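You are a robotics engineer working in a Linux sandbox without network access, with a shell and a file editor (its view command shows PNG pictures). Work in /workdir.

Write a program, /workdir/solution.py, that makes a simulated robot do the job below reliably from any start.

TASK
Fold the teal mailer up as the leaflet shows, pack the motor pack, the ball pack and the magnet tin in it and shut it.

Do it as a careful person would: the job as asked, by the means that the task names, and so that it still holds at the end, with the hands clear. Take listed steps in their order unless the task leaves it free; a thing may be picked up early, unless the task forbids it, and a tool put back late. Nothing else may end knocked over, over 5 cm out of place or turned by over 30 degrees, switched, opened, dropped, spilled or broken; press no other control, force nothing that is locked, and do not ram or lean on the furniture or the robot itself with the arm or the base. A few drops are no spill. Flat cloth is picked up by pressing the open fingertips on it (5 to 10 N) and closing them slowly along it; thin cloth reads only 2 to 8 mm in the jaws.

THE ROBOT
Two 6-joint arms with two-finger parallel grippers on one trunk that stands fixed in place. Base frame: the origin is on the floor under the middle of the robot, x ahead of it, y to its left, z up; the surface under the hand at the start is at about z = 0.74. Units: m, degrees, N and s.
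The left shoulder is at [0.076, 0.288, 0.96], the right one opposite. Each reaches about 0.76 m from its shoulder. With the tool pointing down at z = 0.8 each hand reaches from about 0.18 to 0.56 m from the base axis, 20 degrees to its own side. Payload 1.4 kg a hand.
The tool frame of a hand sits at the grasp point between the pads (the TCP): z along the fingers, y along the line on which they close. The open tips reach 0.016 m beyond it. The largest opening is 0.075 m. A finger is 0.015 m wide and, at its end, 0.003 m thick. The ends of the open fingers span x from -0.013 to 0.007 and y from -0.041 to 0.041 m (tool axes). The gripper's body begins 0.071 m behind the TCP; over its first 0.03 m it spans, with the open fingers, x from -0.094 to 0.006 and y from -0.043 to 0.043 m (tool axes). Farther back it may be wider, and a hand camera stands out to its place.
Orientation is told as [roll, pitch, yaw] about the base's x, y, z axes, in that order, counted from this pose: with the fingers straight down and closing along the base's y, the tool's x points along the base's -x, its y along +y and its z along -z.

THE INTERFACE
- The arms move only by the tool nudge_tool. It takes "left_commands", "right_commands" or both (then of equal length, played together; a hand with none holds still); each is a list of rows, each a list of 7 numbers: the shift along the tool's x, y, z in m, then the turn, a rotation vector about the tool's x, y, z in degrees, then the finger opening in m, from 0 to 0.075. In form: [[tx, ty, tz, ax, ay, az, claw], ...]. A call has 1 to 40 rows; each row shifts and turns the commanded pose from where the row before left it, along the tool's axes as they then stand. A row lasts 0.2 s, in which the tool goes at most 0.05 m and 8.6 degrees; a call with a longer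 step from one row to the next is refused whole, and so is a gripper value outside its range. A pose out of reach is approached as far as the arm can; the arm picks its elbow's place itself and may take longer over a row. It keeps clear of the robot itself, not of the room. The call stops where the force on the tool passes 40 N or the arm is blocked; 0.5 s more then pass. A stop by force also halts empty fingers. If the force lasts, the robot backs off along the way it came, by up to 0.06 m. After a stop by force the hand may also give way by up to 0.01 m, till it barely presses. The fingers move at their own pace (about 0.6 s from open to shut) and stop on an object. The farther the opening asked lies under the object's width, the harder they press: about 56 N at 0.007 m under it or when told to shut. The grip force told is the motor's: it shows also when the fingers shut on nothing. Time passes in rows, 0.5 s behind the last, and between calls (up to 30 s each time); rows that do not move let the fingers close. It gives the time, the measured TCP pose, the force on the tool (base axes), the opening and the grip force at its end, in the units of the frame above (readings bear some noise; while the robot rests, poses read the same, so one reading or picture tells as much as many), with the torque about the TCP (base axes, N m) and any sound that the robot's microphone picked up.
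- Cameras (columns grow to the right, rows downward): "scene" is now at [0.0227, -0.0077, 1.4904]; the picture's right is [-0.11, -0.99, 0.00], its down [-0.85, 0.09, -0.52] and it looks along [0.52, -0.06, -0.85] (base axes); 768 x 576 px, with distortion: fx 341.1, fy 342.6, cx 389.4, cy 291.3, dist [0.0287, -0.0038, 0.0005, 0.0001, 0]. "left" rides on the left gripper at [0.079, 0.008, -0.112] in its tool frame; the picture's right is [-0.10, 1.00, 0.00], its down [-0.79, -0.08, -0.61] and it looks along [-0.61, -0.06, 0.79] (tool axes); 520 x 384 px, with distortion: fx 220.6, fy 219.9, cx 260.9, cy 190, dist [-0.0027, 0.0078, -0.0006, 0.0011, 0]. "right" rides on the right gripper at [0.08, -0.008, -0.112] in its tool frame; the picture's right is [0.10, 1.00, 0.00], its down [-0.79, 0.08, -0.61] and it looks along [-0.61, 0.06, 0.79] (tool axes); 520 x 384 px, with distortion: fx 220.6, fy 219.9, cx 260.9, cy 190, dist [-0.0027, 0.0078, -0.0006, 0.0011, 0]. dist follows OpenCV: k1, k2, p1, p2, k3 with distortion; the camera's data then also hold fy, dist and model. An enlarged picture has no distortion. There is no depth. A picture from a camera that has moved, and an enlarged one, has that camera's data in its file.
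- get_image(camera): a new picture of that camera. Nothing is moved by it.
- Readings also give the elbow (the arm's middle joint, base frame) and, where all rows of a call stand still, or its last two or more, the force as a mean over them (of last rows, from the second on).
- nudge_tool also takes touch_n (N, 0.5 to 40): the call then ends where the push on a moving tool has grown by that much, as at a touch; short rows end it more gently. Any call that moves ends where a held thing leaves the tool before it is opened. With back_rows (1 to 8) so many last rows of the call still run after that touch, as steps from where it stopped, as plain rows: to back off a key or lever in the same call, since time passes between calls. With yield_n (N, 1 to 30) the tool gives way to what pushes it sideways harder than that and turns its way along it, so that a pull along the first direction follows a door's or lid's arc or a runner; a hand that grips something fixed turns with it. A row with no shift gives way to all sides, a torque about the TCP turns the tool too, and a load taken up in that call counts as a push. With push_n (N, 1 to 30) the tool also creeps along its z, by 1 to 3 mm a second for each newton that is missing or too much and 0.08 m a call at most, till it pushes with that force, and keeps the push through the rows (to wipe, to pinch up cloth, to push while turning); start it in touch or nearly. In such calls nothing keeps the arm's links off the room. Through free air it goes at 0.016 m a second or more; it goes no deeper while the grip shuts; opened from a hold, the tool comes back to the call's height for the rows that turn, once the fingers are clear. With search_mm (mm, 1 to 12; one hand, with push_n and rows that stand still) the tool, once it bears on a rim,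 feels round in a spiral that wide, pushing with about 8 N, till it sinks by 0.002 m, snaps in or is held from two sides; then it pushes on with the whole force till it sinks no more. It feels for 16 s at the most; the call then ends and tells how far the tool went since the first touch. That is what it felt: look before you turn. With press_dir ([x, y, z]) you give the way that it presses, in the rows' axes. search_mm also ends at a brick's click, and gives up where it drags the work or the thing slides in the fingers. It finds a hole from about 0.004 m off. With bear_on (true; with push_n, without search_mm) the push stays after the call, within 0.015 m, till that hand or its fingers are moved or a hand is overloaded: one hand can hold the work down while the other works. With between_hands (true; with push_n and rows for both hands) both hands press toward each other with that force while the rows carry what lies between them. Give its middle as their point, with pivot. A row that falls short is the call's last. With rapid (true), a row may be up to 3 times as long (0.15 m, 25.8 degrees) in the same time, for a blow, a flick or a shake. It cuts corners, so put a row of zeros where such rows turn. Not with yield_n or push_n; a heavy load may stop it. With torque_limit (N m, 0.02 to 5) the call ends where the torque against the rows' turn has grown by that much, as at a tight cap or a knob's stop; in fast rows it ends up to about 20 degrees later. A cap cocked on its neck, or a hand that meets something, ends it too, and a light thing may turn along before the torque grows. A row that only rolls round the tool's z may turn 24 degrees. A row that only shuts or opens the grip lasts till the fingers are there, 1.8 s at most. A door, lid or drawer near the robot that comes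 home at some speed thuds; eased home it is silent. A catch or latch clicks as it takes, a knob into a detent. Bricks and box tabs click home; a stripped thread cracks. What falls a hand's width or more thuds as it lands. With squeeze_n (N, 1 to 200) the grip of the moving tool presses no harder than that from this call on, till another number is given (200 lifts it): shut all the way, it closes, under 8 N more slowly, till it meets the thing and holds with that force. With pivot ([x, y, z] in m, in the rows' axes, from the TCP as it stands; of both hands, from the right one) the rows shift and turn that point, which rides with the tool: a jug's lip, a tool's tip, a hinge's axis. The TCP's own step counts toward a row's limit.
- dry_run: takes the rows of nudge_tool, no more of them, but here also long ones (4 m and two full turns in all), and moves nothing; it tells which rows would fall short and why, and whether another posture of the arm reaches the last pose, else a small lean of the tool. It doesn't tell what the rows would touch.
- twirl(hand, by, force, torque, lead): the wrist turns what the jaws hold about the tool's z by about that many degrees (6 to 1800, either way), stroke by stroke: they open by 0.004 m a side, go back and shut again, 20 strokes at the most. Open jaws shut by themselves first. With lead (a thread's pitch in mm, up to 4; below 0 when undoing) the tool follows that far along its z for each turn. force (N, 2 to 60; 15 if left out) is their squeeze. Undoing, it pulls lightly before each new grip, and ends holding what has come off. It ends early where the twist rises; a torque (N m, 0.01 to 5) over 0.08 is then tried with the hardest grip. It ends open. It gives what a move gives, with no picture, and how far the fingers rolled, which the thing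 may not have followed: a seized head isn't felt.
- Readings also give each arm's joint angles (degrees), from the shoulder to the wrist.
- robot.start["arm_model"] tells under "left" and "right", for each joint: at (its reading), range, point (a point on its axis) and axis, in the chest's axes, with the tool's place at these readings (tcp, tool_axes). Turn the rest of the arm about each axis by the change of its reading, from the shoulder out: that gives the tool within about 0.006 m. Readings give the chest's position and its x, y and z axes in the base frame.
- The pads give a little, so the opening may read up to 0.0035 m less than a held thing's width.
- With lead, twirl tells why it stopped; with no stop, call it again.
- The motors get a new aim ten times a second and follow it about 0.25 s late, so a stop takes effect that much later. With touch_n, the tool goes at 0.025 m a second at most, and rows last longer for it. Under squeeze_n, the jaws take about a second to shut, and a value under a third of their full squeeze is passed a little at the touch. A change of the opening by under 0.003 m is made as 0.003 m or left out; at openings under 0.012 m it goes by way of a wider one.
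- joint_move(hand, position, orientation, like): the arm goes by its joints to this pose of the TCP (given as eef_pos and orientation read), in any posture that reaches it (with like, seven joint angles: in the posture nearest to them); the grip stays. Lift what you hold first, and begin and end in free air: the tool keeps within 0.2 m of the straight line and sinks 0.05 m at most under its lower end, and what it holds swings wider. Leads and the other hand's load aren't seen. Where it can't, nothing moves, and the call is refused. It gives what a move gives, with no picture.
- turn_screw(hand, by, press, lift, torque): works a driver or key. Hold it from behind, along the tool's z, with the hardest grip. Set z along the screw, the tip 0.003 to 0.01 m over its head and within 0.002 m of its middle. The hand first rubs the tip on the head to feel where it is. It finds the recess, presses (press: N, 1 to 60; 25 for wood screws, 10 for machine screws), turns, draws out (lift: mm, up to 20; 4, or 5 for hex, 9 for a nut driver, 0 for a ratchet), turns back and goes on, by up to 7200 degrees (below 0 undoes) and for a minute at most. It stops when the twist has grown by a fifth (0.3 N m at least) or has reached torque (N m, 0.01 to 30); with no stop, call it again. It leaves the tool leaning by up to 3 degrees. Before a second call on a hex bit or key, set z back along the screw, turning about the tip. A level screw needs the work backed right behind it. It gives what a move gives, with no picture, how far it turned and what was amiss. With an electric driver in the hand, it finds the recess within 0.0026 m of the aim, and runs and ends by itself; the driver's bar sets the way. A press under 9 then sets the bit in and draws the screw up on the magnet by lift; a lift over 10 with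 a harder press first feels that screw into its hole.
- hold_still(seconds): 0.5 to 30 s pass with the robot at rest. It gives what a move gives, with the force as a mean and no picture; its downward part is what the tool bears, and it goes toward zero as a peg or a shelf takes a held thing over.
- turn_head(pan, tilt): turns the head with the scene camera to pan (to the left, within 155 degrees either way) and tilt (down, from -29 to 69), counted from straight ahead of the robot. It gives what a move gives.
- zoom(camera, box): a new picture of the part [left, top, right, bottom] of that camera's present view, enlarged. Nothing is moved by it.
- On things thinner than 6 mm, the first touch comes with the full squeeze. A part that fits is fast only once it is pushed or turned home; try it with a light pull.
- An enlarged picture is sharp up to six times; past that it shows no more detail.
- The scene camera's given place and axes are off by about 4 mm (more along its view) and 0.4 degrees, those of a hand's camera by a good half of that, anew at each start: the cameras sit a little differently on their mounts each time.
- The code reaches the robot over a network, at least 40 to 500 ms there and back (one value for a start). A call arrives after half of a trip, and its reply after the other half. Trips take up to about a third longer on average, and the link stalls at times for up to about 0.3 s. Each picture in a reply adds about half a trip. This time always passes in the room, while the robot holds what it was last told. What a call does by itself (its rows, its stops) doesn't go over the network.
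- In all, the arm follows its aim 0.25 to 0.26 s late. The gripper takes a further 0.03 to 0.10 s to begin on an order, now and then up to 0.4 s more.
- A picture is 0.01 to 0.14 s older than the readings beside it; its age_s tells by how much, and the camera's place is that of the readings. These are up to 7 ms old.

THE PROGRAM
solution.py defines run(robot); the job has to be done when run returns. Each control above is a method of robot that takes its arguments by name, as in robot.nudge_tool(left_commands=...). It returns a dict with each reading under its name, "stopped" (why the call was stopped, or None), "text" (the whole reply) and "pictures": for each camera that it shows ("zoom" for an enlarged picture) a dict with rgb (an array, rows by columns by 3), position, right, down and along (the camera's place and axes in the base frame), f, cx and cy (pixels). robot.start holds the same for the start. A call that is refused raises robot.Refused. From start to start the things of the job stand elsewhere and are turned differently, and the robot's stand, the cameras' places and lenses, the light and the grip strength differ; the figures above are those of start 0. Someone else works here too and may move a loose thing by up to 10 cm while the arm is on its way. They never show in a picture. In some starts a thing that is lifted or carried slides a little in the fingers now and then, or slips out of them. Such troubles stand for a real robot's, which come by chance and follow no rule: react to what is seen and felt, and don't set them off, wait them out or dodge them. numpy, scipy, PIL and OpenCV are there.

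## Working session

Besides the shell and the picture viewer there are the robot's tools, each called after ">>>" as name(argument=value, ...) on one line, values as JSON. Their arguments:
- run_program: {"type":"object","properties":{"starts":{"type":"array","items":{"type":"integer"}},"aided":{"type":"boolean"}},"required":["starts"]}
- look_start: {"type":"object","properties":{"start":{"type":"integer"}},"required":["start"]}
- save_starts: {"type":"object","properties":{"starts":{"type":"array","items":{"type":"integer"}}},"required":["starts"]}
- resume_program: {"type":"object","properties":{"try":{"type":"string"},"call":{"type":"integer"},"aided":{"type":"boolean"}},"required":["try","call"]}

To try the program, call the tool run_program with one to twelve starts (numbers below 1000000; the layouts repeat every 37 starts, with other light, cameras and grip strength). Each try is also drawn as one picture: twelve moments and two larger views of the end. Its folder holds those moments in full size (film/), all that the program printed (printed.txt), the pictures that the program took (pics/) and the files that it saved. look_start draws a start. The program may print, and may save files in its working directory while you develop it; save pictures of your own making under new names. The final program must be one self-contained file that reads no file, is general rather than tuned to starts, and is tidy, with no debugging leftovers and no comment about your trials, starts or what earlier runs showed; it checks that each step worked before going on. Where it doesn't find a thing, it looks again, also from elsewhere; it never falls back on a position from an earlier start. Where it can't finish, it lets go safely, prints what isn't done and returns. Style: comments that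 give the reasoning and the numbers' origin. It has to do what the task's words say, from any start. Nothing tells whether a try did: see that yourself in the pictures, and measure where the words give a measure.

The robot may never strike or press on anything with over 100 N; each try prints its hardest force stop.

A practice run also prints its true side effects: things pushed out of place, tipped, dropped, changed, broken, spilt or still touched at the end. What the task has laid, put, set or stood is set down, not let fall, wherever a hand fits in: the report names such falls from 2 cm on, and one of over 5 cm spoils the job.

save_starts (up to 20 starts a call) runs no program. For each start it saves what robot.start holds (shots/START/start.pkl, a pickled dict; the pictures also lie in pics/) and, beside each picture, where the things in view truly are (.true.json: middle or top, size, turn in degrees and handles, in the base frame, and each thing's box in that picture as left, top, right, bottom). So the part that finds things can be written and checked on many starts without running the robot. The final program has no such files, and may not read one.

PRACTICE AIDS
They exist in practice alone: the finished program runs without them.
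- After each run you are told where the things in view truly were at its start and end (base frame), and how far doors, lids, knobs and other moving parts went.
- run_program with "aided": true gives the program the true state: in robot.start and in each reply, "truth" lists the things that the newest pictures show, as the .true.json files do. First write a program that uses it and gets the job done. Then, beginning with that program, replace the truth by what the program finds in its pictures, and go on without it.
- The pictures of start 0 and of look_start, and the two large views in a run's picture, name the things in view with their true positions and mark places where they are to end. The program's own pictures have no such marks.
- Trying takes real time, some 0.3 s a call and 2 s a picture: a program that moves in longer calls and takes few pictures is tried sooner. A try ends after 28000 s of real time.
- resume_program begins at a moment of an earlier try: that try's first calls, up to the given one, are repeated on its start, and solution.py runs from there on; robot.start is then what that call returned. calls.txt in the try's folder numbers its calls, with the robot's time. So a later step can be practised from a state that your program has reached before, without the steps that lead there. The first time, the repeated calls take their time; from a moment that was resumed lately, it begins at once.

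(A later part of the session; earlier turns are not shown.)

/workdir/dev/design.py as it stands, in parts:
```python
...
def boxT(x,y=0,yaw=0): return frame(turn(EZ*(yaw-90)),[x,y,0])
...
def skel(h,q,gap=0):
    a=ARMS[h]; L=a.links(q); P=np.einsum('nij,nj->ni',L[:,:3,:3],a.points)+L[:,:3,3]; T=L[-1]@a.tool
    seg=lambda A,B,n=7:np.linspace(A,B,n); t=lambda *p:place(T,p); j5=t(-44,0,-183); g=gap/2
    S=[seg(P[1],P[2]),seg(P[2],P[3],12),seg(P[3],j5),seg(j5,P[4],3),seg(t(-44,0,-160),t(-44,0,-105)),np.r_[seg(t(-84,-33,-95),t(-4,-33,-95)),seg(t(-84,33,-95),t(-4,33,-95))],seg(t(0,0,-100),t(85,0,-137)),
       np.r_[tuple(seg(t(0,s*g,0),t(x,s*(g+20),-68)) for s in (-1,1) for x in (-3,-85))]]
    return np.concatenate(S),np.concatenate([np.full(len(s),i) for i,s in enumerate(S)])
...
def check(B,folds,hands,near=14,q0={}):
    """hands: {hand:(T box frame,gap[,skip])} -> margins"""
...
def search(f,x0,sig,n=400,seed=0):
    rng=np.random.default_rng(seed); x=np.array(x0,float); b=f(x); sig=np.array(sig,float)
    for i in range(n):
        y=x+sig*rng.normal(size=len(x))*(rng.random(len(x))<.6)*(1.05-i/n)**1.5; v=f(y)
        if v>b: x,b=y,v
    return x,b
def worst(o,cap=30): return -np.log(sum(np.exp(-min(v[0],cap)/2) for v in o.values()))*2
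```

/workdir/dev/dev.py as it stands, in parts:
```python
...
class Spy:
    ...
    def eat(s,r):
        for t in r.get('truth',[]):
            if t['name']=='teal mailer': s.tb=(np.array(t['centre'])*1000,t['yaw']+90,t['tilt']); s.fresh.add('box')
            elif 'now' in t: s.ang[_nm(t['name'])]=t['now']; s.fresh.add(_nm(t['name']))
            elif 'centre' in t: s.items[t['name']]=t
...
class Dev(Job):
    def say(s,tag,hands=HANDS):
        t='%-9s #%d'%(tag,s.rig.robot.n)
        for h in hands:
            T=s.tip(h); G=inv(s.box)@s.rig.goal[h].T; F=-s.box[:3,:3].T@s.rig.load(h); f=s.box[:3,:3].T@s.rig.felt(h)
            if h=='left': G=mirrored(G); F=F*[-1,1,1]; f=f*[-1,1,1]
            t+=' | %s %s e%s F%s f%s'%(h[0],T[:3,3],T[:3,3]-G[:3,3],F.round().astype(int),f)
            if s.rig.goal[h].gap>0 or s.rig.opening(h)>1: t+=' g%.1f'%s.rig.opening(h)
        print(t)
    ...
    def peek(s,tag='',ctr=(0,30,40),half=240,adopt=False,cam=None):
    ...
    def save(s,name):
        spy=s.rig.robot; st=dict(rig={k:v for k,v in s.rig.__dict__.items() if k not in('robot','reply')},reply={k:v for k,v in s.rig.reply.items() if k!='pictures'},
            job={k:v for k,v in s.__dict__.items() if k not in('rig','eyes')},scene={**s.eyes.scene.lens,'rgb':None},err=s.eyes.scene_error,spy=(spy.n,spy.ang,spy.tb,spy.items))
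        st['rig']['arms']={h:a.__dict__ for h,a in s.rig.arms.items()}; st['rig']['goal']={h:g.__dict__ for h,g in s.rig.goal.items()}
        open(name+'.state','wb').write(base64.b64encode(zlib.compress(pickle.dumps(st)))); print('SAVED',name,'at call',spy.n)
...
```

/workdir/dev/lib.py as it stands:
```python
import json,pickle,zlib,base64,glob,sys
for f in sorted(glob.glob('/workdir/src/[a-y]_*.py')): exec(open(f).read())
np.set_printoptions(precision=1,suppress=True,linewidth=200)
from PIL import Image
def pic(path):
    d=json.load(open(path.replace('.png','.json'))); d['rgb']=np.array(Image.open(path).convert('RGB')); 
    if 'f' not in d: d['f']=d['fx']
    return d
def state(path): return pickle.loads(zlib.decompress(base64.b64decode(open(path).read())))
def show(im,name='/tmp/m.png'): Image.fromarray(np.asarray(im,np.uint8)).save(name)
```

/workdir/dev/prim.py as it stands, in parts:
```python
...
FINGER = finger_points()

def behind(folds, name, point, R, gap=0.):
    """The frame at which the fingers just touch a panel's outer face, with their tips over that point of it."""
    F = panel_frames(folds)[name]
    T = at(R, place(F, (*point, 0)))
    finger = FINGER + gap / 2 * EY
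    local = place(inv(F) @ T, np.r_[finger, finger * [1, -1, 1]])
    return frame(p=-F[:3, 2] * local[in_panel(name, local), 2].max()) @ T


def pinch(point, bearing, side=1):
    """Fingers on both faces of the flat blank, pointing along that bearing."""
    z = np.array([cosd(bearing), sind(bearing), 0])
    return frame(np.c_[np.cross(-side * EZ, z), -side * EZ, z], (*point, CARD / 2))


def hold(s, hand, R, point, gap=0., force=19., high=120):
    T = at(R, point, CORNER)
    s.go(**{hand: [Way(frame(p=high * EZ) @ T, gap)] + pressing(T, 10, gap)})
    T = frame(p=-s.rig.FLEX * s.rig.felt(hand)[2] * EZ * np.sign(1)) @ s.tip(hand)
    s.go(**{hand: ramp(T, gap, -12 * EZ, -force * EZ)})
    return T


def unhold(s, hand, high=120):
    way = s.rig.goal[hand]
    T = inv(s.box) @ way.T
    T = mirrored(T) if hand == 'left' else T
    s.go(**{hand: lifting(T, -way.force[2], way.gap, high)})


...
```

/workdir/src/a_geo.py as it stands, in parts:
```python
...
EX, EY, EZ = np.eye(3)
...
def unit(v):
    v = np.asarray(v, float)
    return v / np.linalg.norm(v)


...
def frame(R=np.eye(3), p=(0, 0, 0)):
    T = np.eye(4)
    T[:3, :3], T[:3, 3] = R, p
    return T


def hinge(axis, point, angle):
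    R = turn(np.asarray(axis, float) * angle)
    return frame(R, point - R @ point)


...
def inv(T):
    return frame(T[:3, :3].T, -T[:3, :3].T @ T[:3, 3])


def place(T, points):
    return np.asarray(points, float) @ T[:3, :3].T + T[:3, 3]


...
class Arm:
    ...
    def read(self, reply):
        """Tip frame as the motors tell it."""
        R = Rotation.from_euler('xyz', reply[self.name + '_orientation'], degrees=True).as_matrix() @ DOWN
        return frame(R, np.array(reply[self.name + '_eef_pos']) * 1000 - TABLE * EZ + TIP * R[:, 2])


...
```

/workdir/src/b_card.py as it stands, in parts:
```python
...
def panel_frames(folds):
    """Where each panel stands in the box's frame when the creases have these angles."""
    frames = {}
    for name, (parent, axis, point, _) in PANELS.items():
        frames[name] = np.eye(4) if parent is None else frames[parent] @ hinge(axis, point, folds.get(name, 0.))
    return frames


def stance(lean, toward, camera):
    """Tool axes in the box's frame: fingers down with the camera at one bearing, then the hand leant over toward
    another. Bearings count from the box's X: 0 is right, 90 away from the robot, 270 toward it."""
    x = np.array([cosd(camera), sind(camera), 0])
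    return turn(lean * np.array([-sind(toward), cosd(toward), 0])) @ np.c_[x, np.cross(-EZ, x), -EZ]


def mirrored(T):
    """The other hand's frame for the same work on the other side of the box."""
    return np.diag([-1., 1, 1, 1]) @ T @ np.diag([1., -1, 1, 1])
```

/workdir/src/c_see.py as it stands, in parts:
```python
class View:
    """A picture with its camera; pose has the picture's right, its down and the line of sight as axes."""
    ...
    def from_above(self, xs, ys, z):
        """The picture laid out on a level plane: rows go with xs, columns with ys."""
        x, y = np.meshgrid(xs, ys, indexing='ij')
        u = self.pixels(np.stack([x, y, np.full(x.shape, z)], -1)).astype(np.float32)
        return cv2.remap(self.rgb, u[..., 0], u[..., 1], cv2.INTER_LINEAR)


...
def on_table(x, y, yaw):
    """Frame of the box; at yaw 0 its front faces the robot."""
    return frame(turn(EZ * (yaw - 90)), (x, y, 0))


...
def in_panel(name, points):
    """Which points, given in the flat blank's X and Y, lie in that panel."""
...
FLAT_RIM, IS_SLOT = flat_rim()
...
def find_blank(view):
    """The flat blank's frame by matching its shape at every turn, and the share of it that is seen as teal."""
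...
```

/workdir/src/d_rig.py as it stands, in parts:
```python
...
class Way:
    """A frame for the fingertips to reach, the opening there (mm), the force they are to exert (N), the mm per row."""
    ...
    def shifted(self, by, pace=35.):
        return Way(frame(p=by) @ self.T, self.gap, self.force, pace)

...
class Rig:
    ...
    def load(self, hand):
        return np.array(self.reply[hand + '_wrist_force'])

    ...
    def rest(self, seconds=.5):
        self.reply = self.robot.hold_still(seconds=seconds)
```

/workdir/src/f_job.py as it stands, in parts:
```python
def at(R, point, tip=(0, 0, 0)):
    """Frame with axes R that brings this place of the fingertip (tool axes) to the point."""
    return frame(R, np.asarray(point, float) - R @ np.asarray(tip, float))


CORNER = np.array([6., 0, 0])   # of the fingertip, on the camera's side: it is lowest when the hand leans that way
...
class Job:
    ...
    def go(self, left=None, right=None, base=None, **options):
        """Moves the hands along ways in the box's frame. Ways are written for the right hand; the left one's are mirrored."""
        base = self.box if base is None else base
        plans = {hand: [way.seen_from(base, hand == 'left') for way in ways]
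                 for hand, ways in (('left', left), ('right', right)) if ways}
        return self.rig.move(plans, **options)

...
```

View /tmp/m.png

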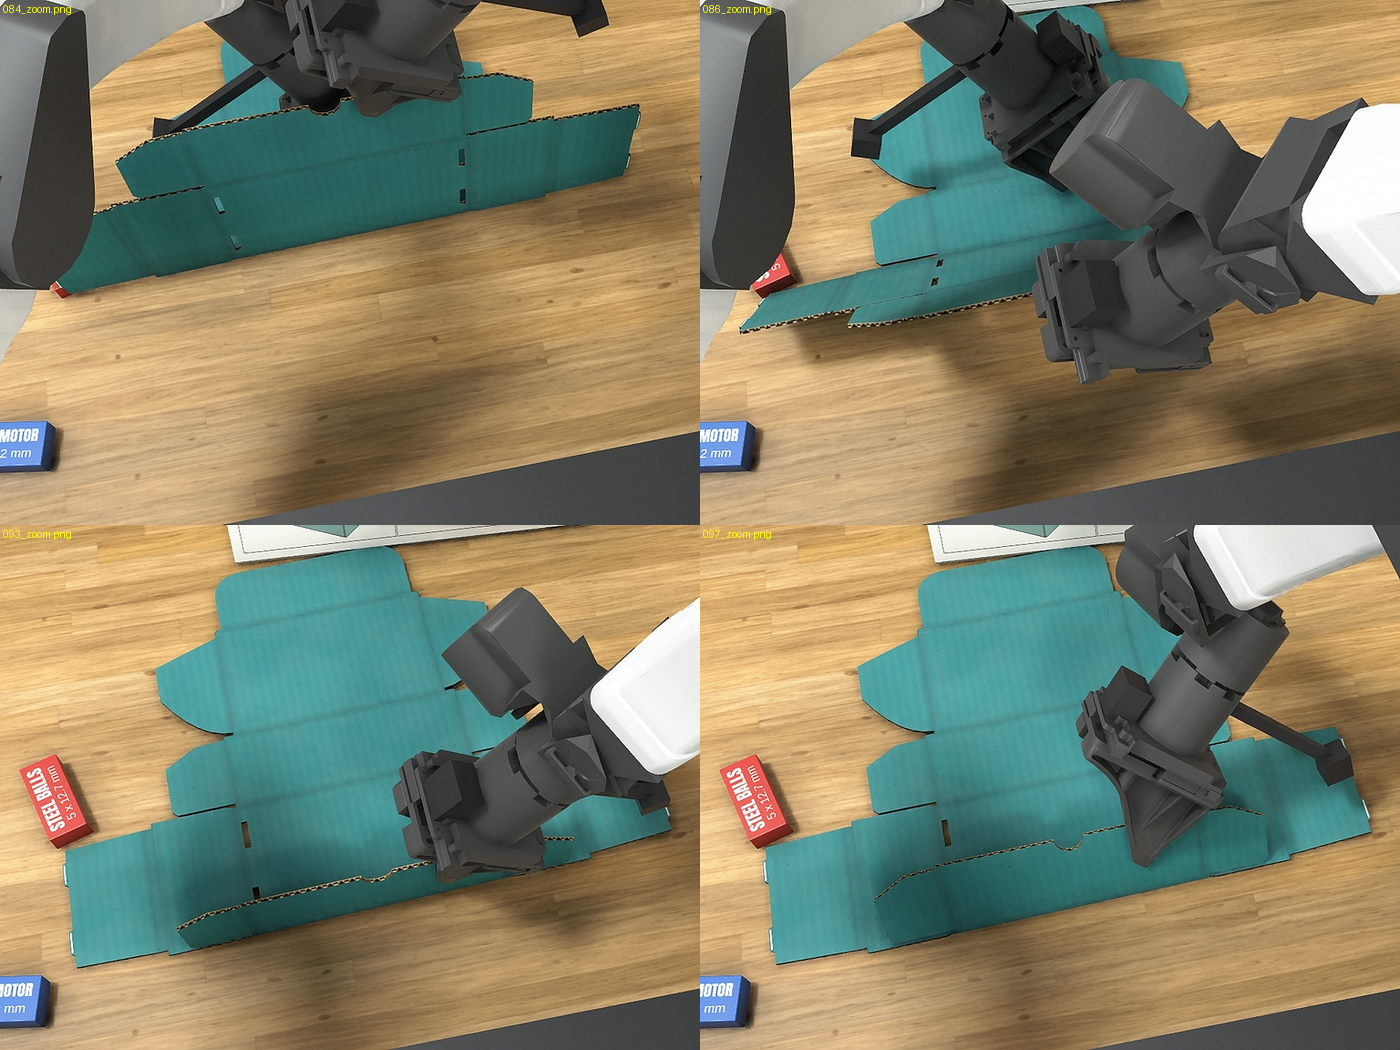

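```bash
cd /workdir && cat > /tmp/d.py <<'E'
exec(open('/workdir/dev/lib.py').read())
ims=[]
for k in range(20):
    v=View(pic(f'shots/{k}/pics/000_scene.png')); t=json.load(open(f'shots/{k}/pics/000_scene.true.json'))['things']
    xs,ys=np.arange(900,150,-3.),np.arange(560,-560,-3.)
    im=v.from_above(xs,ys,0).copy()
    m=[a for a in t if a['name']=='teal mailer']
    B,_=find_blank(v); P=place(B,FLAT_RIM[:,0]); far=P[:,0].max()
    for x in range(200,900,100): cv2.line(im,(0,int((900-x)/3)),(12,int((900-x)/3)),(255,0,0))
    cv2.line(im,(0,int((900-far)/3)),(400,int((900-far)/3)),(255,0,255))
    P=place(on_table(360,0,0),FLAT_RIM[:,0])
    for p in P[::2]: im[int((900-p[0])/3),int((560-p[1])/3)]=(255,255,0)
    cv2.putText(im,'%d far %d'%(k,far),(20,15),0,.5,(255,0,0),1); ims.append(im)
show(np.vstack([np.hstack(ims[i:i+4]) for i in range(0,20,4)]))
E
python3 /tmp/d.py
```

```text
(no output)
```

View /tmp/m.png

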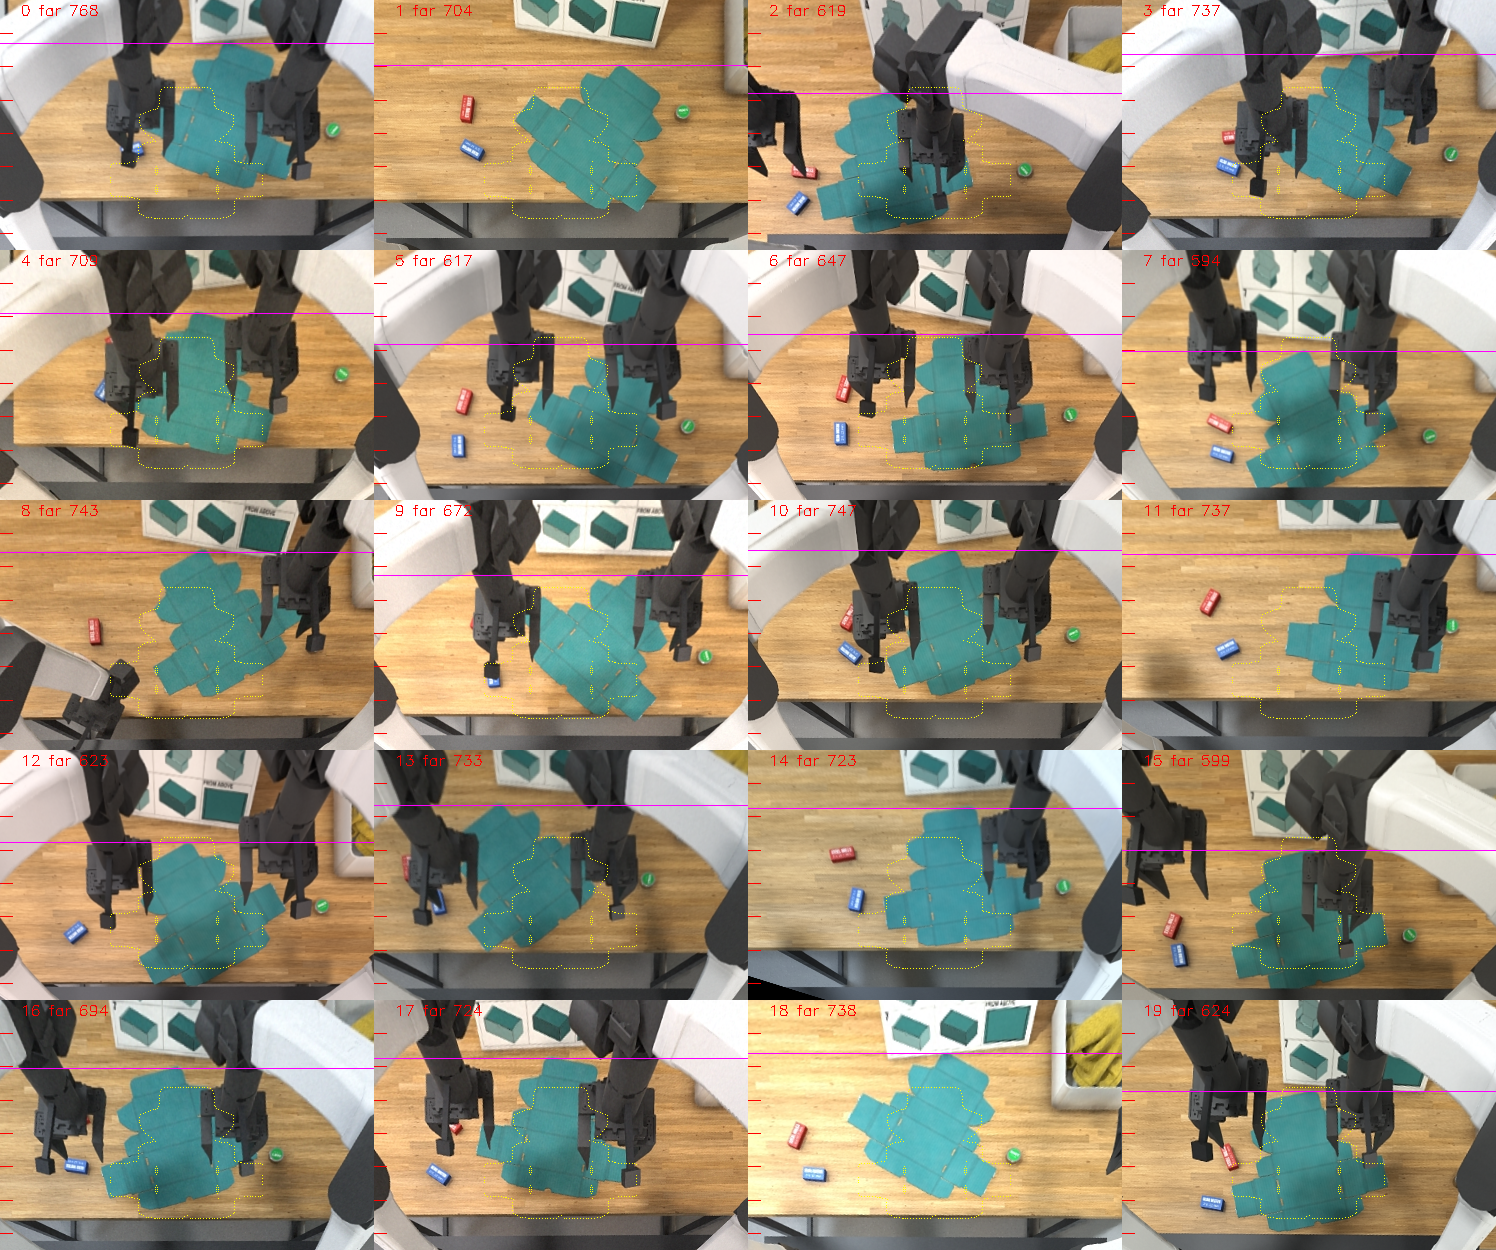

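```bash
cd /workdir
cat >> dev/design.py <<'E'
exec(open('/workdir/src/c_see.py').read())
_p=open('/workdir/dev/prim.py').read(); exec(_p)
def lv(a,b,c):
    """stance from a lean vector (toward X, toward Y)"""
    return stance(np.hypot(a,b),np.degrees(np.arctan2(b,a)),c)
E
cat > /tmp/d.py <<'E'
exec(open('/workdir/dev/design.py').read())
B=boxT(390)
print('B2')
HL=(mirrored(at(stance(35,0,0),(190,30,3),CORNER)),20,('left inner',))
for st in ((35,0,0),(45,0,0),(35,0,340),(50,0,340)):
  for a in (48,70,90,110,126):
    folds={'front':74,'back':a,'lid':6}
    T=behind(folds,'tuck',(-40,262 if a>70 else 270),lv(*st))
    if a<=70: T=at(lv(*st),place(panel_frames(folds)['tuck'],(-40,278,0)),(0,-5,-18))
    show('%s %d'%(st,a),check(B,folds,{'right':(T,0,('tuck',)),'left':HL}))
E
python3 /tmp/d.py | sed 's/l joint[^|]*|//'
```

```text
B2Traceback (most recent call last):
  File "/tmp/d.py", line 4, in <module>
    HL=(mirrored(at(stance(35,0,0),(190,30,3),CORNER)),20,('left inner',))
                 ^^
NameError: name 'at' is not defined
```

```bash
cd /workdir && sed -i "s#^_p=open#exec(open('/workdir/src/f_job.py').read().split('def ramp')[0]); _p=open#" dev/design.py && python3 /tmp/d.py | sed 's/l joint[^|]*|*//'
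```

```text
B2
(35, 0, 0) 48 r joint -57 J3 [ 29  77   2  78  60 -55] |  l table 16 
(35, 0, 0) 70 r joint 3 J3 [ 33  59  26  73  61 -52] |  l table 16 
(35, 0, 0) 90 r joint 28 J4 [ 36  38  60  60  62 -48] |  l card 10 left wing [-94  10 -68] | l table 16 
(35, 0, 0) 110 r joint 43 J4 [ 42  23  87  45  65 -42] |  l card 9 left wing [-94 -33 -68] | l table 16 
(35, 0, 0) 126 r joint 52 J5 [ 47  17 103  33  67 -37] |  l table 16 
(45, 0, 0) 48 r joint -40 J3 [ 26  78   2  73  51 -53] |  l table 16 
(45, 0, 0) 70 r joint 27 J3 [ 30  52  41  61  52 -51] |  l table 16 
(45, 0, 0) 90 r joint 39 J5 [ 33  32  74  46  54 -48] |  l card 10 left wing [-94  10 -68] | l table 16 
(45, 0, 0) 110 r joint 41 J5 [ 39  18  98  32  56 -42] |  l card 9 left wing [-94 -33 -68] | l table 16 
(45, 0, 0) 126 r joint 44 J5 [ 44  12 113  20  59 -37] |  l table 16 
(35, 0, 340) 48 r joint -67 J3 [ 28  77   2  77  60 -35] |  l table 16 
(35, 0, 340) 70 r joint -5 J3 [ 32  59  27  72  61 -32] |  l table 16 
(35, 0, 340) 90 r joint 25 J4 [ 35  42  53  63  62 -30] |  l card 10 left wing [-94  10 -68] | l table 16 
(35, 0, 340) 110 r joint 41 J4 [ 40  26  83  47  64 -24] |  l card 9 left wing [-94 -33 -68] | l table 16 
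(35, 0, 340) 126 r joint 51 J5 [ 45  19 100  35  66 -19] |  l table 16 
(50, 0, 340) 48 r joint -42 J3 [ 24  79   2  69  46 -32] |  l table 16 
(50, 0, 340) 70 r joint 27 J3 [ 28  53  41  57  47 -30] |  l table 16 
(50, 0, 340) 90 r joint 33 J5 [ 30  33  75  41  48 -28] |  l card 10 left wing [-94  10 -68] | l table 16 
(50, 0, 340) 110 r joint 36 J5 [ 35  19 100  27  51 -22] |  l card 9 left wing [-94 -33 -68] | l table 16 
(50, 0, 340) 126 r joint 39 J5 [ 40  13 116  14  54 -17] |  l table 16 
```

```bash
cd /workdir && cat > /tmp/d.py <<'E'
exec(open('/workdir/dev/design.py').read())
for xc in (350,370):
 for X in (-30,20):
  for st in ((45,0,0),(45,-10,0),(55,-10,0),(45,-10,20)):
    out=[]
    for a in (45,55,70):
        folds={'front':74,'back':a,'lid':0}
        T=at(lv(*st),place(panel_frames(folds)['tuck'],(X,278,0)),(0,-5,-18))
        o=check(boxT(xc),folds,{'right':(T,0,('tuck',))}); out.append('%4.0f %s'%(o['r joint'][0],o['r joint'][1][:2]))
    print(xc,X,st,*out)
E
python3 /tmp/d.py
```

```text
350 -30 (45, 0, 0)  -22 J3   18 J3   36 J4
350 -30 (45, -10, 0)   36 J3   42 J5   44 J5
350 -30 (55, -10, 0)   33 J5   34 J5   36 J5
350 -30 (45, -10, 20)   42 J5   43 J5   45 J5
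350 20 (45, 0, 0)   11 J3   28 J4   35 J5
350 20 (45, -10, 0)   39 J5   40 J5   41 J5
350 20 (55, -10, 0)   29 J5   30 J5   32 J5
350 20 (45, -10, 20)   39 J5   40 J5   41 J5
370 -30 (45, 0, 0)  -35 J3    1 J3   31 J4
370 -30 (45, -10, 0)   19 J3   36 J3   44 J5
370 -30 (55, -10, 0)   32 J5   33 J5   35 J5
370 -30 (45, -10, 20)   34 J3   42 J5   44 J5
370 20 (45, 0, 0)   -2 J3   12 J3   31 J4
370 20 (45, -10, 0)   35 J3   39 J5   40 J5
370 20 (55, -10, 0)   29 J5   30 J5   31 J5
370 20 (45, -10, 20)   39 J5   39 J5   41 J5
```

```bash
cd /workdir && python3 - <<'E'
s=open('dev/prim.py').read()
a=s.index('def behind'); b=s.index('def pinch')
s=s[:a]+'''def behind(folds, name, R, point, sink=0., gap=0.):
    """The frame at which the fingers just touch a panel's outer face, their tips by that point of it or lower."""
    F = panel_frames(folds)[name]
    T = frame(R, place(F, (*point, 0)) - sink * EZ)
    finger = FINGER + gap / 2 * EY
    local = place(inv(F) @ T, np.r_[finger, finger * [1, -1, 1]])
    return frame(p=-F[:3, 2] * local[in_panel(name, local), 2].max()) @ T


'''+s[b:]
open('dev/prim.py','w').write(s)
E
cat > /tmp/d.py <<'E'
exec(open('/workdir/dev/design.py').read())
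B=boxT(375)
HL=(mirrored(at(stance(30,0,0),(40,0,3),CORNER)),30,('bottom',))
def ev(name,e,x,w):
    sg=1 if 'back' in name else -1
    folds={'front':w,'back':w,'right '+name:e}
    if sg>0: folds['right front ear']=85
    else: folds['left back ear']=0
    T=behind(folds,'right '+name,lv(*x),(95+38,sg*72))
    o=check(B,folds,{'right':(T,0,('bottom','right outer','right top')),'left':HL},near=12)
    for k in list(o):
        if k[0]=='l': o.pop(k)
    o['r table']=(o['r table'][0]+5,''); o['r card']=(o['r card'][0]*3,o['r card'][1])
    return o
for name,x in (('front ear',(15,-25,215)),('back ear',(50,10,270))):
    x=np.array(x,float)
    for e in (0,30,60,90,120,148):
        x0=x.copy()
        f=lambda y:min(worst(ev(name,e,y,w),20) for w in ((74,85) if e<100 else (68,76)))-np.linalg.norm(y-x0)*.03
        x,b=search(f,x,(12,12,20),140)
        show('%s %d %s'%(name,e,x.round()),ev(name,e,x,74))
E
time python3 /tmp/d.py
```

```text
front ear 0 [ 54. -23. 241.] r joint 19 J3 [  1  41 156 -51  39  47] | r card 15 right front ear [-14   5 -16] | r table 20 
front ear 30 [ 54. -23. 241.] r joint 24 J5 [  2  39 150 -44  39  48] | r card 20 right front ear [ -7   5 -16]
front ear 60 [ 54. -23. 241.] r joint 26 J5 [  4  39 147 -43  41  52]
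front ear 90 [ 54. -23. 241.] r joint 28 J5 [  8  39 146 -46  43  55]
front ear 120 [ 54. -23. 241.] r joint 29 J3 [ 12  40 146 -50  45  60]
front ear 148 [ 55.  -8. 244.] r joint 25 J5 [ 13  40 134 -22  40  52] | r card 21 right front ear [  6  -5 -16] | r table 24 
back ear 0 [ 61.  16. 304.] r joint 14 J5 [  3  71  62  68  29 -43] | r card 9 right back ear [  6   5 -16] | r table 23 
back ear 30 [ 54.  19. 303.] r joint 20 J5 [  5  66  69  66  35 -38] | r card 20 right back ear [  6   5 -16]
back ear 60 [ 54.  14. 290.] r joint 20 J5 [  7  57  85  49  35 -19] | r card 23 right wing [-61  43 -87]
back ear 90 [ 56.  -4. 269.] r joint 21 J5 [  8  44 114   5  36  17] | r card 24 right wing [-69  43 -87]
back ear 120 [ 61. -17. 263.] r joint 21 J5 [  9  45 128 -33  36  38]
back ear 148 [ 59. -33. 258.] r joint 23 J4 [ 13  49 137 -65  47  50] | r card 21 right wing [-81  21 -64] | r table 23 
real	0m22.005s
user	0m22.117s
sys	0m0.060s
```

```bash
cd /workdir && cat >> dev/prim.py <<'E'


def lv(a, b, c):
    return stance(np.hypot(a, b), np.degrees(np.arctan2(b, a)), c)


def keyed(keys, a):
    keys = np.array(keys, float)
    return lv(*[np.interp(a, keys[:, 0], keys[:, i]) for i in (1, 2, 3)])


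def swap(name):
    return name.replace('left', '#').replace('right', 'left').replace('#', 'right')


def seen_by(s, hand):
    return dict(s.folds) if hand == 'right' else {swap(k): v for k, v in s.folds.items()}


def pushing(folds, name, a, R, point, force, sink=0.):
    folds = {**folds, name: a}
    return Way(behind(folds, name, R, point, sink), force=force * panel_frames(folds)[name][:3, 2], pace=12)


def clear_of(way, by):
    return Way(frame(p=-by * unit(way.force)) @ way.T, pace=15)


def withdrawn(way, by):
    return Way(way.T @ frame(p=-by * EZ), way.gap)


EAR_KEYS = {'front': [(0, 50, -25, 240), (90, 50, -15, 242), (148, 50, 0, 245)],
            'back': [(0, 56, 20, 300), (60, 54, 14, 290), (90, 55, -4, 270), (148, 55, -28, 258)]}


def fold_ear(s, hand, wall, top=146):
    name, folds = f'right {wall} ear', seen_by(s, hand)
    point = (133, 72 if wall == 'back' else -72)
    way = lambda a, f: pushing(folds, name, a, keyed(EAR_KEYS[wall], a), point, f)
    start = clear_of(way(folds[name], 1), 10)
    s.go(**{hand: [withdrawn(start, 90), start]}); s.say('by', [hand])
    s.go(**{hand: [way(a, np.interp(a - folds[name], [0, 12, 146], [.5, 2.6, 2.2])) for a in np.linspace(folds[name], top, 20)]})
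    s.say('ear', [hand]); s.rig.rest(9); s.peek()
    s.go(**{hand: [way(a, f) for a, f in zip(np.linspace(top, 75, 7), np.linspace(2, 0, 7))] + [withdrawn(way(75, 0), 90)]})
E
cat > dev/x8.py <<'E'
def main(s):
    def tilt(a): return hinge(-EX,np.array([0,54,1.5]),a)
    a0=s.folds['back']
    G=pinch((45,-54-28),90+42)
    def P(a,f,y=-20): return frame(p=y*EY)@tilt(a)@panel_frames({'front':f})['front']@G
    T=P(a0,0,0)
    s.go(right=[Way(T@frame(p=(0,0,-70)),30),Way(T,30,pace=15),Way(T,0)])
    unhold(s,'left'); s.go(left=[Way(frame(stance(20,0,0),(260,0,200)))])
    s.go(right=[Way(P(a0,0))]+[Way(P(a,f),force=-4*EZ*min(f/20,1)) for a,f in zip(np.linspace(a0,0,12),np.linspace(0,90,12))]); s.peek()
    s.go(right=[Way(P(0,f,0),force=-7*EZ,pace=8) for f in np.linspace(90,128,8)]); s.rig.rest(12); s.say('128',['right']); s.peek()
    s.go(right=[Way(P(0,f,0),force=-2*EZ) for f in np.linspace(128,78,8)]+[Way(P(0,78,0),30),withdrawn(Way(P(0,78,0),30),70)]); s.peek(adopt=True)
    s.save('f')
    TH=hold(s,'left',stance(35,0,0),(192,30,3),20)
    way=lambda a,f:pushing({'lid':5*f/1.2},'back',a,None,None,0)
    def way(a,f):
        folds={'back':a,'lid':5*f}
        up=np.clip((a-50)/40,0,1)
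        return Way(behind(folds,'tuck',lv(45,-10+25*np.clip((a-80)/45,0,1),0),(-20,278-22*up),22*(1-up)),force=f*panel_frames(folds)['tuck'][:3,2],pace=25)
    a0=s.folds['back']; start=clear_of(way(a0,.01),14)
    s.go(right=[Way(frame(p=50*EZ)@start.T),start]); s.say('by',['right'])
    s.go(right=[way(a,min(1.3,(a-a0)/20)) for a in np.linspace(a0,130,16)]); s.rig.rest(12); s.say('130'); s.peek()
    s.go(right=[way(a,0) for a in np.linspace(125,62,10)]+[Way(frame(p=50*EZ)@way(62,0).T)]); unhold(s,'left'); s.go(right=[Way(frame(stance(20,0,0),(260,0,260)))]); s.peek(adopt=True)
    s.save('b2')
    TH=hold(s,'left',stance(30,0,0),(40,0,3),30)
    for wall in ('front','back'):
        fold_ear(s,'right',wall); s.peek(adopt=True)
    s.save('re')
E
./mk x8 runs/038_start19/b1.state
```

```text
(no output)
```

>>> resume_program(try="038_start19", call=69, aided=true)

```text
start 19: the program ran to its end; ended at 148 s after 12 calls; force stops 0; side effects: mailer left inner is still touched; picture: runs/039_start19/film.png
truly, at the start (base frame, m): teal mailer middle [0.336, -0.001, 0.741], turned -78.0 degrees; motor pack middle [0.279, 0.287, 0.749], turned -99.0 degrees; teal mailer inside top [0.34, 0.0, 0.743], turned -78.0 degrees; ball pack middle [0.417, 0.238, 0.748], turned 21.0 degrees; magnet tin middle [0.353, -0.45, 0.748], turned -162.0 degrees; teal mailer right outer wall middle [0.363, -0.128, 0.741], turned to -0.0 degrees (shut 90.0, open 0.0); teal mailer right front ear middle [0.278, -0.135, 0.741], turned to -0.0 degrees (shut 90.0, open 0.0); teal mailer right wall top middle [0.37, -0.162, 0.741], turned to 0.0 degrees (shut 90.0, open 0.0); teal mailer right inner wall middle [0.377, -0.196, 0.741], turned to 0.0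 degrees (shut 90.0, open 0.0); teal mailer front wall middle [0.252, -0.019, 0.741], turned to 0.0 degrees (shut 90.0, open 0.0); teal mailer right back ear middle [0.443, -0.1, 0.741], turned to 0.0 degrees (shut 90.0, open 0.0); teal mailer back wall middle [0.419, 0.017, 0.741], turned to -0.0 degrees (shut 90.0, open 0.0); teal mailer left outer wall middle [0.308, 0.126, 0.741], turned to -0.0 degrees (shut 90.0, open 0.0); teal mailer left wall top middle [0.301, 0.16, 0.741], turned to 0.0 degrees (shut 90.0, open 0.0); teal mailer left inner wall middle [0.294, 0.194, 0.741], turned to 0.0 degrees (shut 90.0, open 0.0); teal mailer left front ear middle [0.229, 0.097, 0.741], turned to -0.0 degrees (shut 90.0, open 0.0)
truly, at the end (base frame, m): teal mailer middle [0.357, 0.005, 0.742], turned -88.0 degrees; motor pack middle [0.279, 0.287, 0.749], turned -99.0 degrees; teal mailer inside top [0.361, 0.005, 0.743], turned -88.0 degrees; ball pack middle [0.435, 0.241, 0.748], turned 18.0 degrees; magnet tin middle [0.353, -0.45, 0.748], turned -162.0 degrees; teal mailer left inner wall middle [0.351, 0.204, 0.741], turned to 0.4 degrees (shut 90.0, open 0.0); teal mailer left wall top middle [0.352, 0.17, 0.741], turned to -0.3 degrees (shut 90.0, open 0.0); teal mailer right front ear middle [0.299, -0.115, 0.771], turned to 0.0 degrees (shut 90.0, open 0.0); teal mailer left outer wall middle [0.353, 0.135, 0.742], turned to -0.1 degrees (shut 90.0, open 0.0); teal mailer left back ear middle [0.429, 0.126, 0.763], turned to 0.2 degrees (shut 90.0, open 0.0); teal mailer front wall middle [0.295, 0.003, 0.772], turned to 75.5 degrees (shut 90.0, open 0.0); teal mailer right outer wall middle [0.361, -0.125, 0.742], turned to 0.2 degrees (shut 90.0, open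 0.0); teal mailer left front ear middle [0.292, 0.122, 0.771], turned to 0.0 degrees (shut 90.0, open 0.0); teal mailer right wall top middle [0.362, -0.16, 0.742], turned to 0.3 degrees (shut 90.0, open 0.0); teal mailer right inner wall middle [0.363, -0.194, 0.742], turned to -0.0 degrees (shut 90.0, open 0.0); teal mailer left lid wing middle [0.49, 0.119, 0.822], turned to 0.2 degrees (shut 90.0, open 0.0)
truly, parts that move: teal mailer right outer wall turns from 90 (shut) to 0 (open) degrees: -0 at the start, -0 to 0.2 on the way, 0.2 at the end; teal mailer right front ear turns from 90 (shut) to 0 (open) degrees: -0 at the start, -0 to -0 on the way, 0 at the end; teal mailer right wall top turns from 90 (shut) to 0 (open) degrees: 0 at the start, 0 to 0.4 on the way, 0.3 at the end; teal mailer right inner wall turns from 90 (shut) to 0 (open) degrees: 0 at the start, 0 to 0 on the way, -0 at the end; teal mailer front wall turns from 90 (shut) to 0 (open) degrees: 0 at the start, 0 to 127.7 on the way, 75.5 at the end; teal mailer right back ear turns from 90 (shut) to 0 (open) degrees: 0 at the start, 0 to 0.2 on the way, 0.2 at the end; teal mailer back wall turns from 90 (shut) to 0 (open) degrees: -0 at the start, -0 to 90.4 on the way, 44.3 at the end; teal mailer left outer wall turns from 90 (shut) to 0 (open) degrees: -0 at the start, -0.9 to 0.4 on the way, -0.1 at the end
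  ~ box d=[  0.5 -18.5   0.2] tilt 0 F 89 B 44
128       #76 | r [ 47.1 -37.9  21.7] e[ 2.1 -1.1 -1.9] F[ 0  2 -6] f[-0.8 -0.1 -6.4] g2.2
  ~ box d=[ 0.1 -1.5  1.2] tilt 0 F 128 B 44
  ~ box d=[1.2 1.4 0.2] tilt 0 F 76 B 44
SAVED f at call 79
Traceback (most recent call last):
  File "solution.py", line 703, in run
    try: main(Dev.load(spy,STATE) if STATE else Dev(spy))
         ~~~~^^^^^^^^^^^^^^^^^^^^^^^^^^^^^^^^^^^^^^^^^^^^
  File "solution.py", line 825, in main
    s.go(right=[Way(frame(p=50*EZ)@start.T),start]); s.say('by',['right'])
    ~~~~^^^^^^^^^^^^^^^^^^^^^^^^^^^^^^^^^^^^^^^^^^^
  File "solution.py", line 581, in go
    return self.rig.move(plans, **options)
           ~~~~~~~~~~~~~^^^^^^^^^^^^^^^^^^
  File "solution.py", line 431, in move
    tracks = {hand: self.track(hand, ways) for hand, ways in plans.items()}
                    ~~~~~~~~~~^^^^^^^^^^^^
  File "solution.py", line 416, in track
    raise Trouble(f'the {hand} hand cannot reach {way.T[:3, 3].round()}')
<run_path>.Trouble: the right hand cannot reach [602.  24. 155.]
```

```bash
cd /workdir && cat > dev/x9.py <<'E'
def main(s):
    TH=hold(s,'left',stance(35,0,0),(192,30,3),20)
    def way(a,f):
        folds={'back':a,'lid':5*f}
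        up=np.clip((a-50)/40,0,1)
        return Way(behind(folds,'tuck',keyed([(45,52,-14,0),(80,45,-8,0),(125,40,15,0)],a),(10,278-22*up),22*(1-up)),force=f*panel_frames(folds)['tuck'][:3,2],pace=25)
    a0=s.folds['back']; start=way(a0,0).shifted(12*EY)
    s.go(right=[start.shifted(35*EZ-40*EY),start.shifted(35*EZ),start]); s.say('by',['right'])
    s.go(right=[way(a,min(1.3,(a-a0)/20)) for a in np.linspace(a0,130,16)]); s.rig.rest(12); s.say('130'); s.peek()
    s.go(right=[way(a,0) for a in np.linspace(125,62,10)]+[way(62,0).shifted(50*EZ)]); unhold(s,'left'); s.go(right=[Way(frame(stance(20,0,0),(260,0,260)))]); s.peek(adopt=True)
    s.save('b2')
    TH=hold(s,'left',stance(30,0,0),(40,0,3),30)
    for wall in ('front','back'):
        fold_ear(s,'right',wall); s.peek(adopt=True)
    s.save('re')
E
./mk x9 runs/039_start19/f.state
```

```text
(no output)
```

>>> resume_program(try="039_start19", call=79, aided=true)

```text
start 19: the program ran to its end; ended at 203 s after 18 calls; force stops 1, the hardest at 40 N; side effects: mailer is still touched; mailer right front ear is still touched; picture: runs/040_start19/film.png
truly, at the start (base frame, m): teal mailer middle [0.336, -0.001, 0.741], turned -78.0 degrees; motor pack middle [0.279, 0.287, 0.749], turned -99.0 degrees; teal mailer inside top [0.34, 0.0, 0.743], turned -78.0 degrees; ball pack middle [0.417, 0.238, 0.748], turned 21.0 degrees; magnet tin middle [0.353, -0.45, 0.748], turned -162.0 degrees; teal mailer right outer wall middle [0.363, -0.128, 0.741], turned to -0.0 degrees (shut 90.0, open 0.0); teal mailer right front ear middle [0.278, -0.135, 0.741], turned to -0.0 degrees (shut 90.0, open 0.0); teal mailer right wall top middle [0.37, -0.162, 0.741], turned to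 0.0 degrees (shut 90.0, open 0.0); teal mailer right inner wall middle [0.377, -0.196, 0.741], turned to 0.0 degrees (shut 90.0, open 0.0); teal mailer front wall middle [0.252, -0.019, 0.741], turned to 0.0 degrees (shut 90.0, open 0.0); teal mailer right back ear middle [0.443, -0.1, 0.741], turned to 0.0 degrees (shut 90.0, open 0.0); teal mailer back wall middle [0.419, 0.017, 0.741], turned to -0.0 degrees (shut 90.0, open 0.0); teal mailer left outer wall middle [0.308, 0.126, 0.741], turned to -0.0 degrees (shut 90.0, open 0.0); teal mailer left wall top middle [0.301, 0.16, 0.741], turned to 0.0 degrees (shut 90.0, open 0.0); teal mailer left inner wall middle [0.294, 0.194, 0.741], turned to 0.0 degrees (shut 90.0, open 0.0); teal mailer left front ear middle [0.229, 0.097, 0.741], turned to -0.0 degrees (shut 90.0, open 0.0)
truly, at the end (base frame, m): teal mailer middle [0.362, 0.016, 0.741], turned -86.0 degrees; motor pack middle [0.279, 0.287, 0.749], turned -99.0 degrees; teal mailer inside top [0.366, 0.016, 0.743], turned -86.0 degrees; ball pack middle [0.436, 0.241, 0.748], turned 17.0 degrees; magnet tin middle [0.353, -0.45, 0.748], turned -162.0 degrees; teal mailer right front ear middle [0.329, -0.1, 0.772], turned to 36.2 degrees (shut 90.0, open 0.0); teal mailer front wall middle [0.307, 0.013, 0.773], turned to 89.1 degrees (shut 90.0, open 0.0); teal mailer back wall middle [0.426, 0.02, 0.771], turned to 70.3 degrees (shut 90.0, open 0.0); teal mailer right outer wall middle [0.37, -0.114, 0.742], turned to 0.0 degrees (shut 90.0, open 0.0); teal mailer left outer wall middle [0.354, 0.146, 0.742], turned to 0.2 degrees (shut 90.0, open 0.0); teal mailer left front ear middle [0.3, 0.131, 0.772], turned to 0.0 degrees (shut 90.0, open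 0.0); teal mailer right wall top middle [0.372, -0.148, 0.742], turned to 0.9 degrees (shut 90.0, open 0.0); teal mailer left back ear middle [0.418, 0.139, 0.77], turned to 0.2 degrees (shut 90.0, open 0.0); teal mailer right inner wall middle [0.374, -0.183, 0.742], turned to -0.0 degrees (shut 90.0, open 0.0); teal mailer left wall top middle [0.351, 0.181, 0.742], turned to -0.6 degrees (shut 90.0, open 0.0); teal mailer lid middle [0.454, 0.022, 0.85], turned to 0.6 degrees (shut 90.0, open 0.0)
truly, parts that move: teal mailer right outer wall turns from 90 (shut) to 0 (open) degrees: -0 at the start, -0 to 0.2 on the way, 0 at the end; teal mailer right front ear turns from 90 (shut) to 0 (open) degrees: -0 at the start, -0 to 36.2 on the way, 36.2 at the end; teal mailer right wall top turns from 90 (shut) to 0 (open) degrees: 0 at the start, 0 to 0.9 on the way, 0.9 at the end; teal mailer right inner wall turns from 90 (shut) to 0 (open) degrees: 0 at the start, 0 to 0 on the way, -0 at the end; teal mailer front wall turns from 90 (shut) to 0 (open) degrees: 0 at the start, 0 to 127.7 on the way, 89.1 at the end; teal mailer right back ear turns from 90 (shut) to 0 (open) degrees: 0 at the start, 0 to 0.2 on the way, 0.2 at the end; teal mailer back wall turns from 90 (shut) to 0 (open) degrees: -0 at the start, -0 to 128.9 on the way, 70.3 at the end; teal mailer left outer wall turns from 90 (shut) to 0 (open) degrees: -0 at the start, -0.1 to 0.4 on the way, 0.2 at the end
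by        #82 | r [  8.3 252.2 123.2] e[-1.7  7.9  5.7] F[-2  8 -1] f[ 0.7 -1.8  0.1]
130       #84 | l [188.4  29.2   2.8] e[ 0.8 -0.8 -2.3] F[ -2   0 -22] f[ -0.2  -0.1 -18.9] g20.0 | r [ 12.4 -82.3 148.7] e[ 2.4  1.2 -0.7] F[ 1 -3  0] f[-1.2 -0.9 -1.8]
  ~ box d=[-0.1 -3.  -1. ] tilt 0 F 75 B 129 LID 7 TK 2 LT -1 LI 1
  ~ box d=[-0.1 -3.  -1. ] tilt 0 F 75 B 73 LID 1 TK 2 LT -1 LI 1
SAVED b2 at call 89
   !! 92 right hand out of reach, approached as far as the arm can: row 17 (row 17: the arm would meet the robot's body; short by 0.007 m and 3.0 degrees)
by        #92 | r [ 201.9 -109.7   69.2] e[0. 0. 0.] F[-1  0 -2] f[0. 0. 0.]
   !! 93 right hand out of reach, approached as far as the arm can: row 2 (row 2: the arm would meet the robot's body; short by 0.009 m and 0.0 degrees)
ear       #93 | r [ 191.3 -102.7   61.3] e[0. 0. 0.] F[ 0  1 -3] f[0. 0. 0.]
  ~ box d=[ 0.  0. -0.] tilt 0 F 75 B 73 LID 1 LT -1
   !! 96 stopped in row 14 (left hand): the force on the tool passed its limit at 40 N (the readings are from after the stop); the commanded pose is now the measured one
  ~ box d=[-10.9   8.2   3. ] tilt 0 F 89 B 70 LID 1 LT -1 RFE 36 RT 1
le "solution.py", line 703, in run
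    try: main(Dev.load(spy,STATE) if STATE else Dev(spy))
         ~~~~^^^^^^^^^^^^^^^^^^^^^^^^^^^^^^^^^^^^^^^^^^^^
  File "solution.py", line 819, in main
    fold_ear(s,'right',wall); s.peek(adopt=True)
    ~~~~~~~~^^^^^^^^^^^^^^^^
  File "solution.py", line 801, in fold_ear
    s.go(**{hand: [withdrawn(start, 90), start]}); s.say('by', [hand])
    ~~~~^^^^^^^^^^^^^^^^^^^^^^^^^^^^^^^^^^^^^^^^^
  File "solution.py", line 581, in go
    return self.rig.move(plans, **options)
           ~~~~~~~~~~~~~^^^^^^^^^^^^^^^^^^
  File "solution.py", line 431, in move
    tracks = {hand: self.track(hand, ways) for hand, ways in plans.items()}
                    ~~~~~~~~~~^^^^^^^^^^^^
  File "solution.py", line 416, in track
    raise Trouble(f'the {hand} hand cannot reach {way.T[:3, 3].round()}')
<run_path>.Trouble: the right hand cannot reach [ 477. -191.   58.]
```

```bash
cd /workdir && cat > /tmp/d.py <<'E'
exec(open('/workdir/dev/design.py').read())
B=boxT(357,5,2)
for p in ((201.9,-109.7,69.2),(191.3,-102.7,61.3)):
    T=frame(lv(50,-25,240),p); o=check(B,{}, {'right':(T,0)}); show('',o); q=o['r joint'][2]
    S,k=skel('right',q)
    for i,n in enumerate(NAMES): print(n,S[k==i][[0,-1]].round().tolist())
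print(ARMS['right'].limits)
E
python3 /tmp/d.py; ls runs/040_start19/film
```

```text
 r joint 15 J3 [-19  13 160  -1  35  14]
up [[79.0, -306.0, 220.0], [134.0, -325.0, 478.0]]
fore [[134.0, -325.0, 478.0], [220.0, -354.0, 242.0]]
w1 [[220.0, -354.0, 242.0], [231.0, -358.0, 170.0]]
w2 [[231.0, -358.0, 170.0], [268.0, -370.0, 175.0]]
motor [[239.0, -341.0, 157.0], [258.0, -299.0, 126.0]]
body [[287.0, -326.0, 91.0], [235.0, -258.0, 150.0]]
cam [[220.0, -276.0, 125.0], [131.0, -266.0, 150.0]]
fing [[254.0, -201.0, 69.0], [313.0, -280.0, 120.0]]
 r joint 14 J3 [-15  16 161 -11  35  21]
up [[79.0, -305.0, 220.0], [148.0, -323.0, 474.0]]
fore [[148.0, -323.0, 474.0], [220.0, -342.0, 233.0]]
w1 [[220.0, -342.0, 233.0], [237.0, -347.0, 162.0]]
w2 [[237.0, -347.0, 162.0], [275.0, -356.0, 171.0]]
motor [[245.0, -330.0, 149.0], [264.0, -288.0, 118.0]]
body [[294.0, -315.0, 83.0], [241.0, -247.0, 142.0]]
cam [[227.0, -265.0, 117.0], [138.0, -255.0, 142.0]]
fing [[261.0, -190.0, 61.0], [319.0, -269.0, 112.0]]
[[-148.  173.]
 [ -88.  118.]
 [   2.  175.]
 [ -88.   88.]
 [   2.  178.]
 [-118.  118.]]
00_111s.png
01_117s.png
02_126s.png
03_138s.png
04_147s.png
05_157s.png
06_157s.png
07_170s.png
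08_179s.png
09_189s.png
10_200s.png
11_203s.png
```

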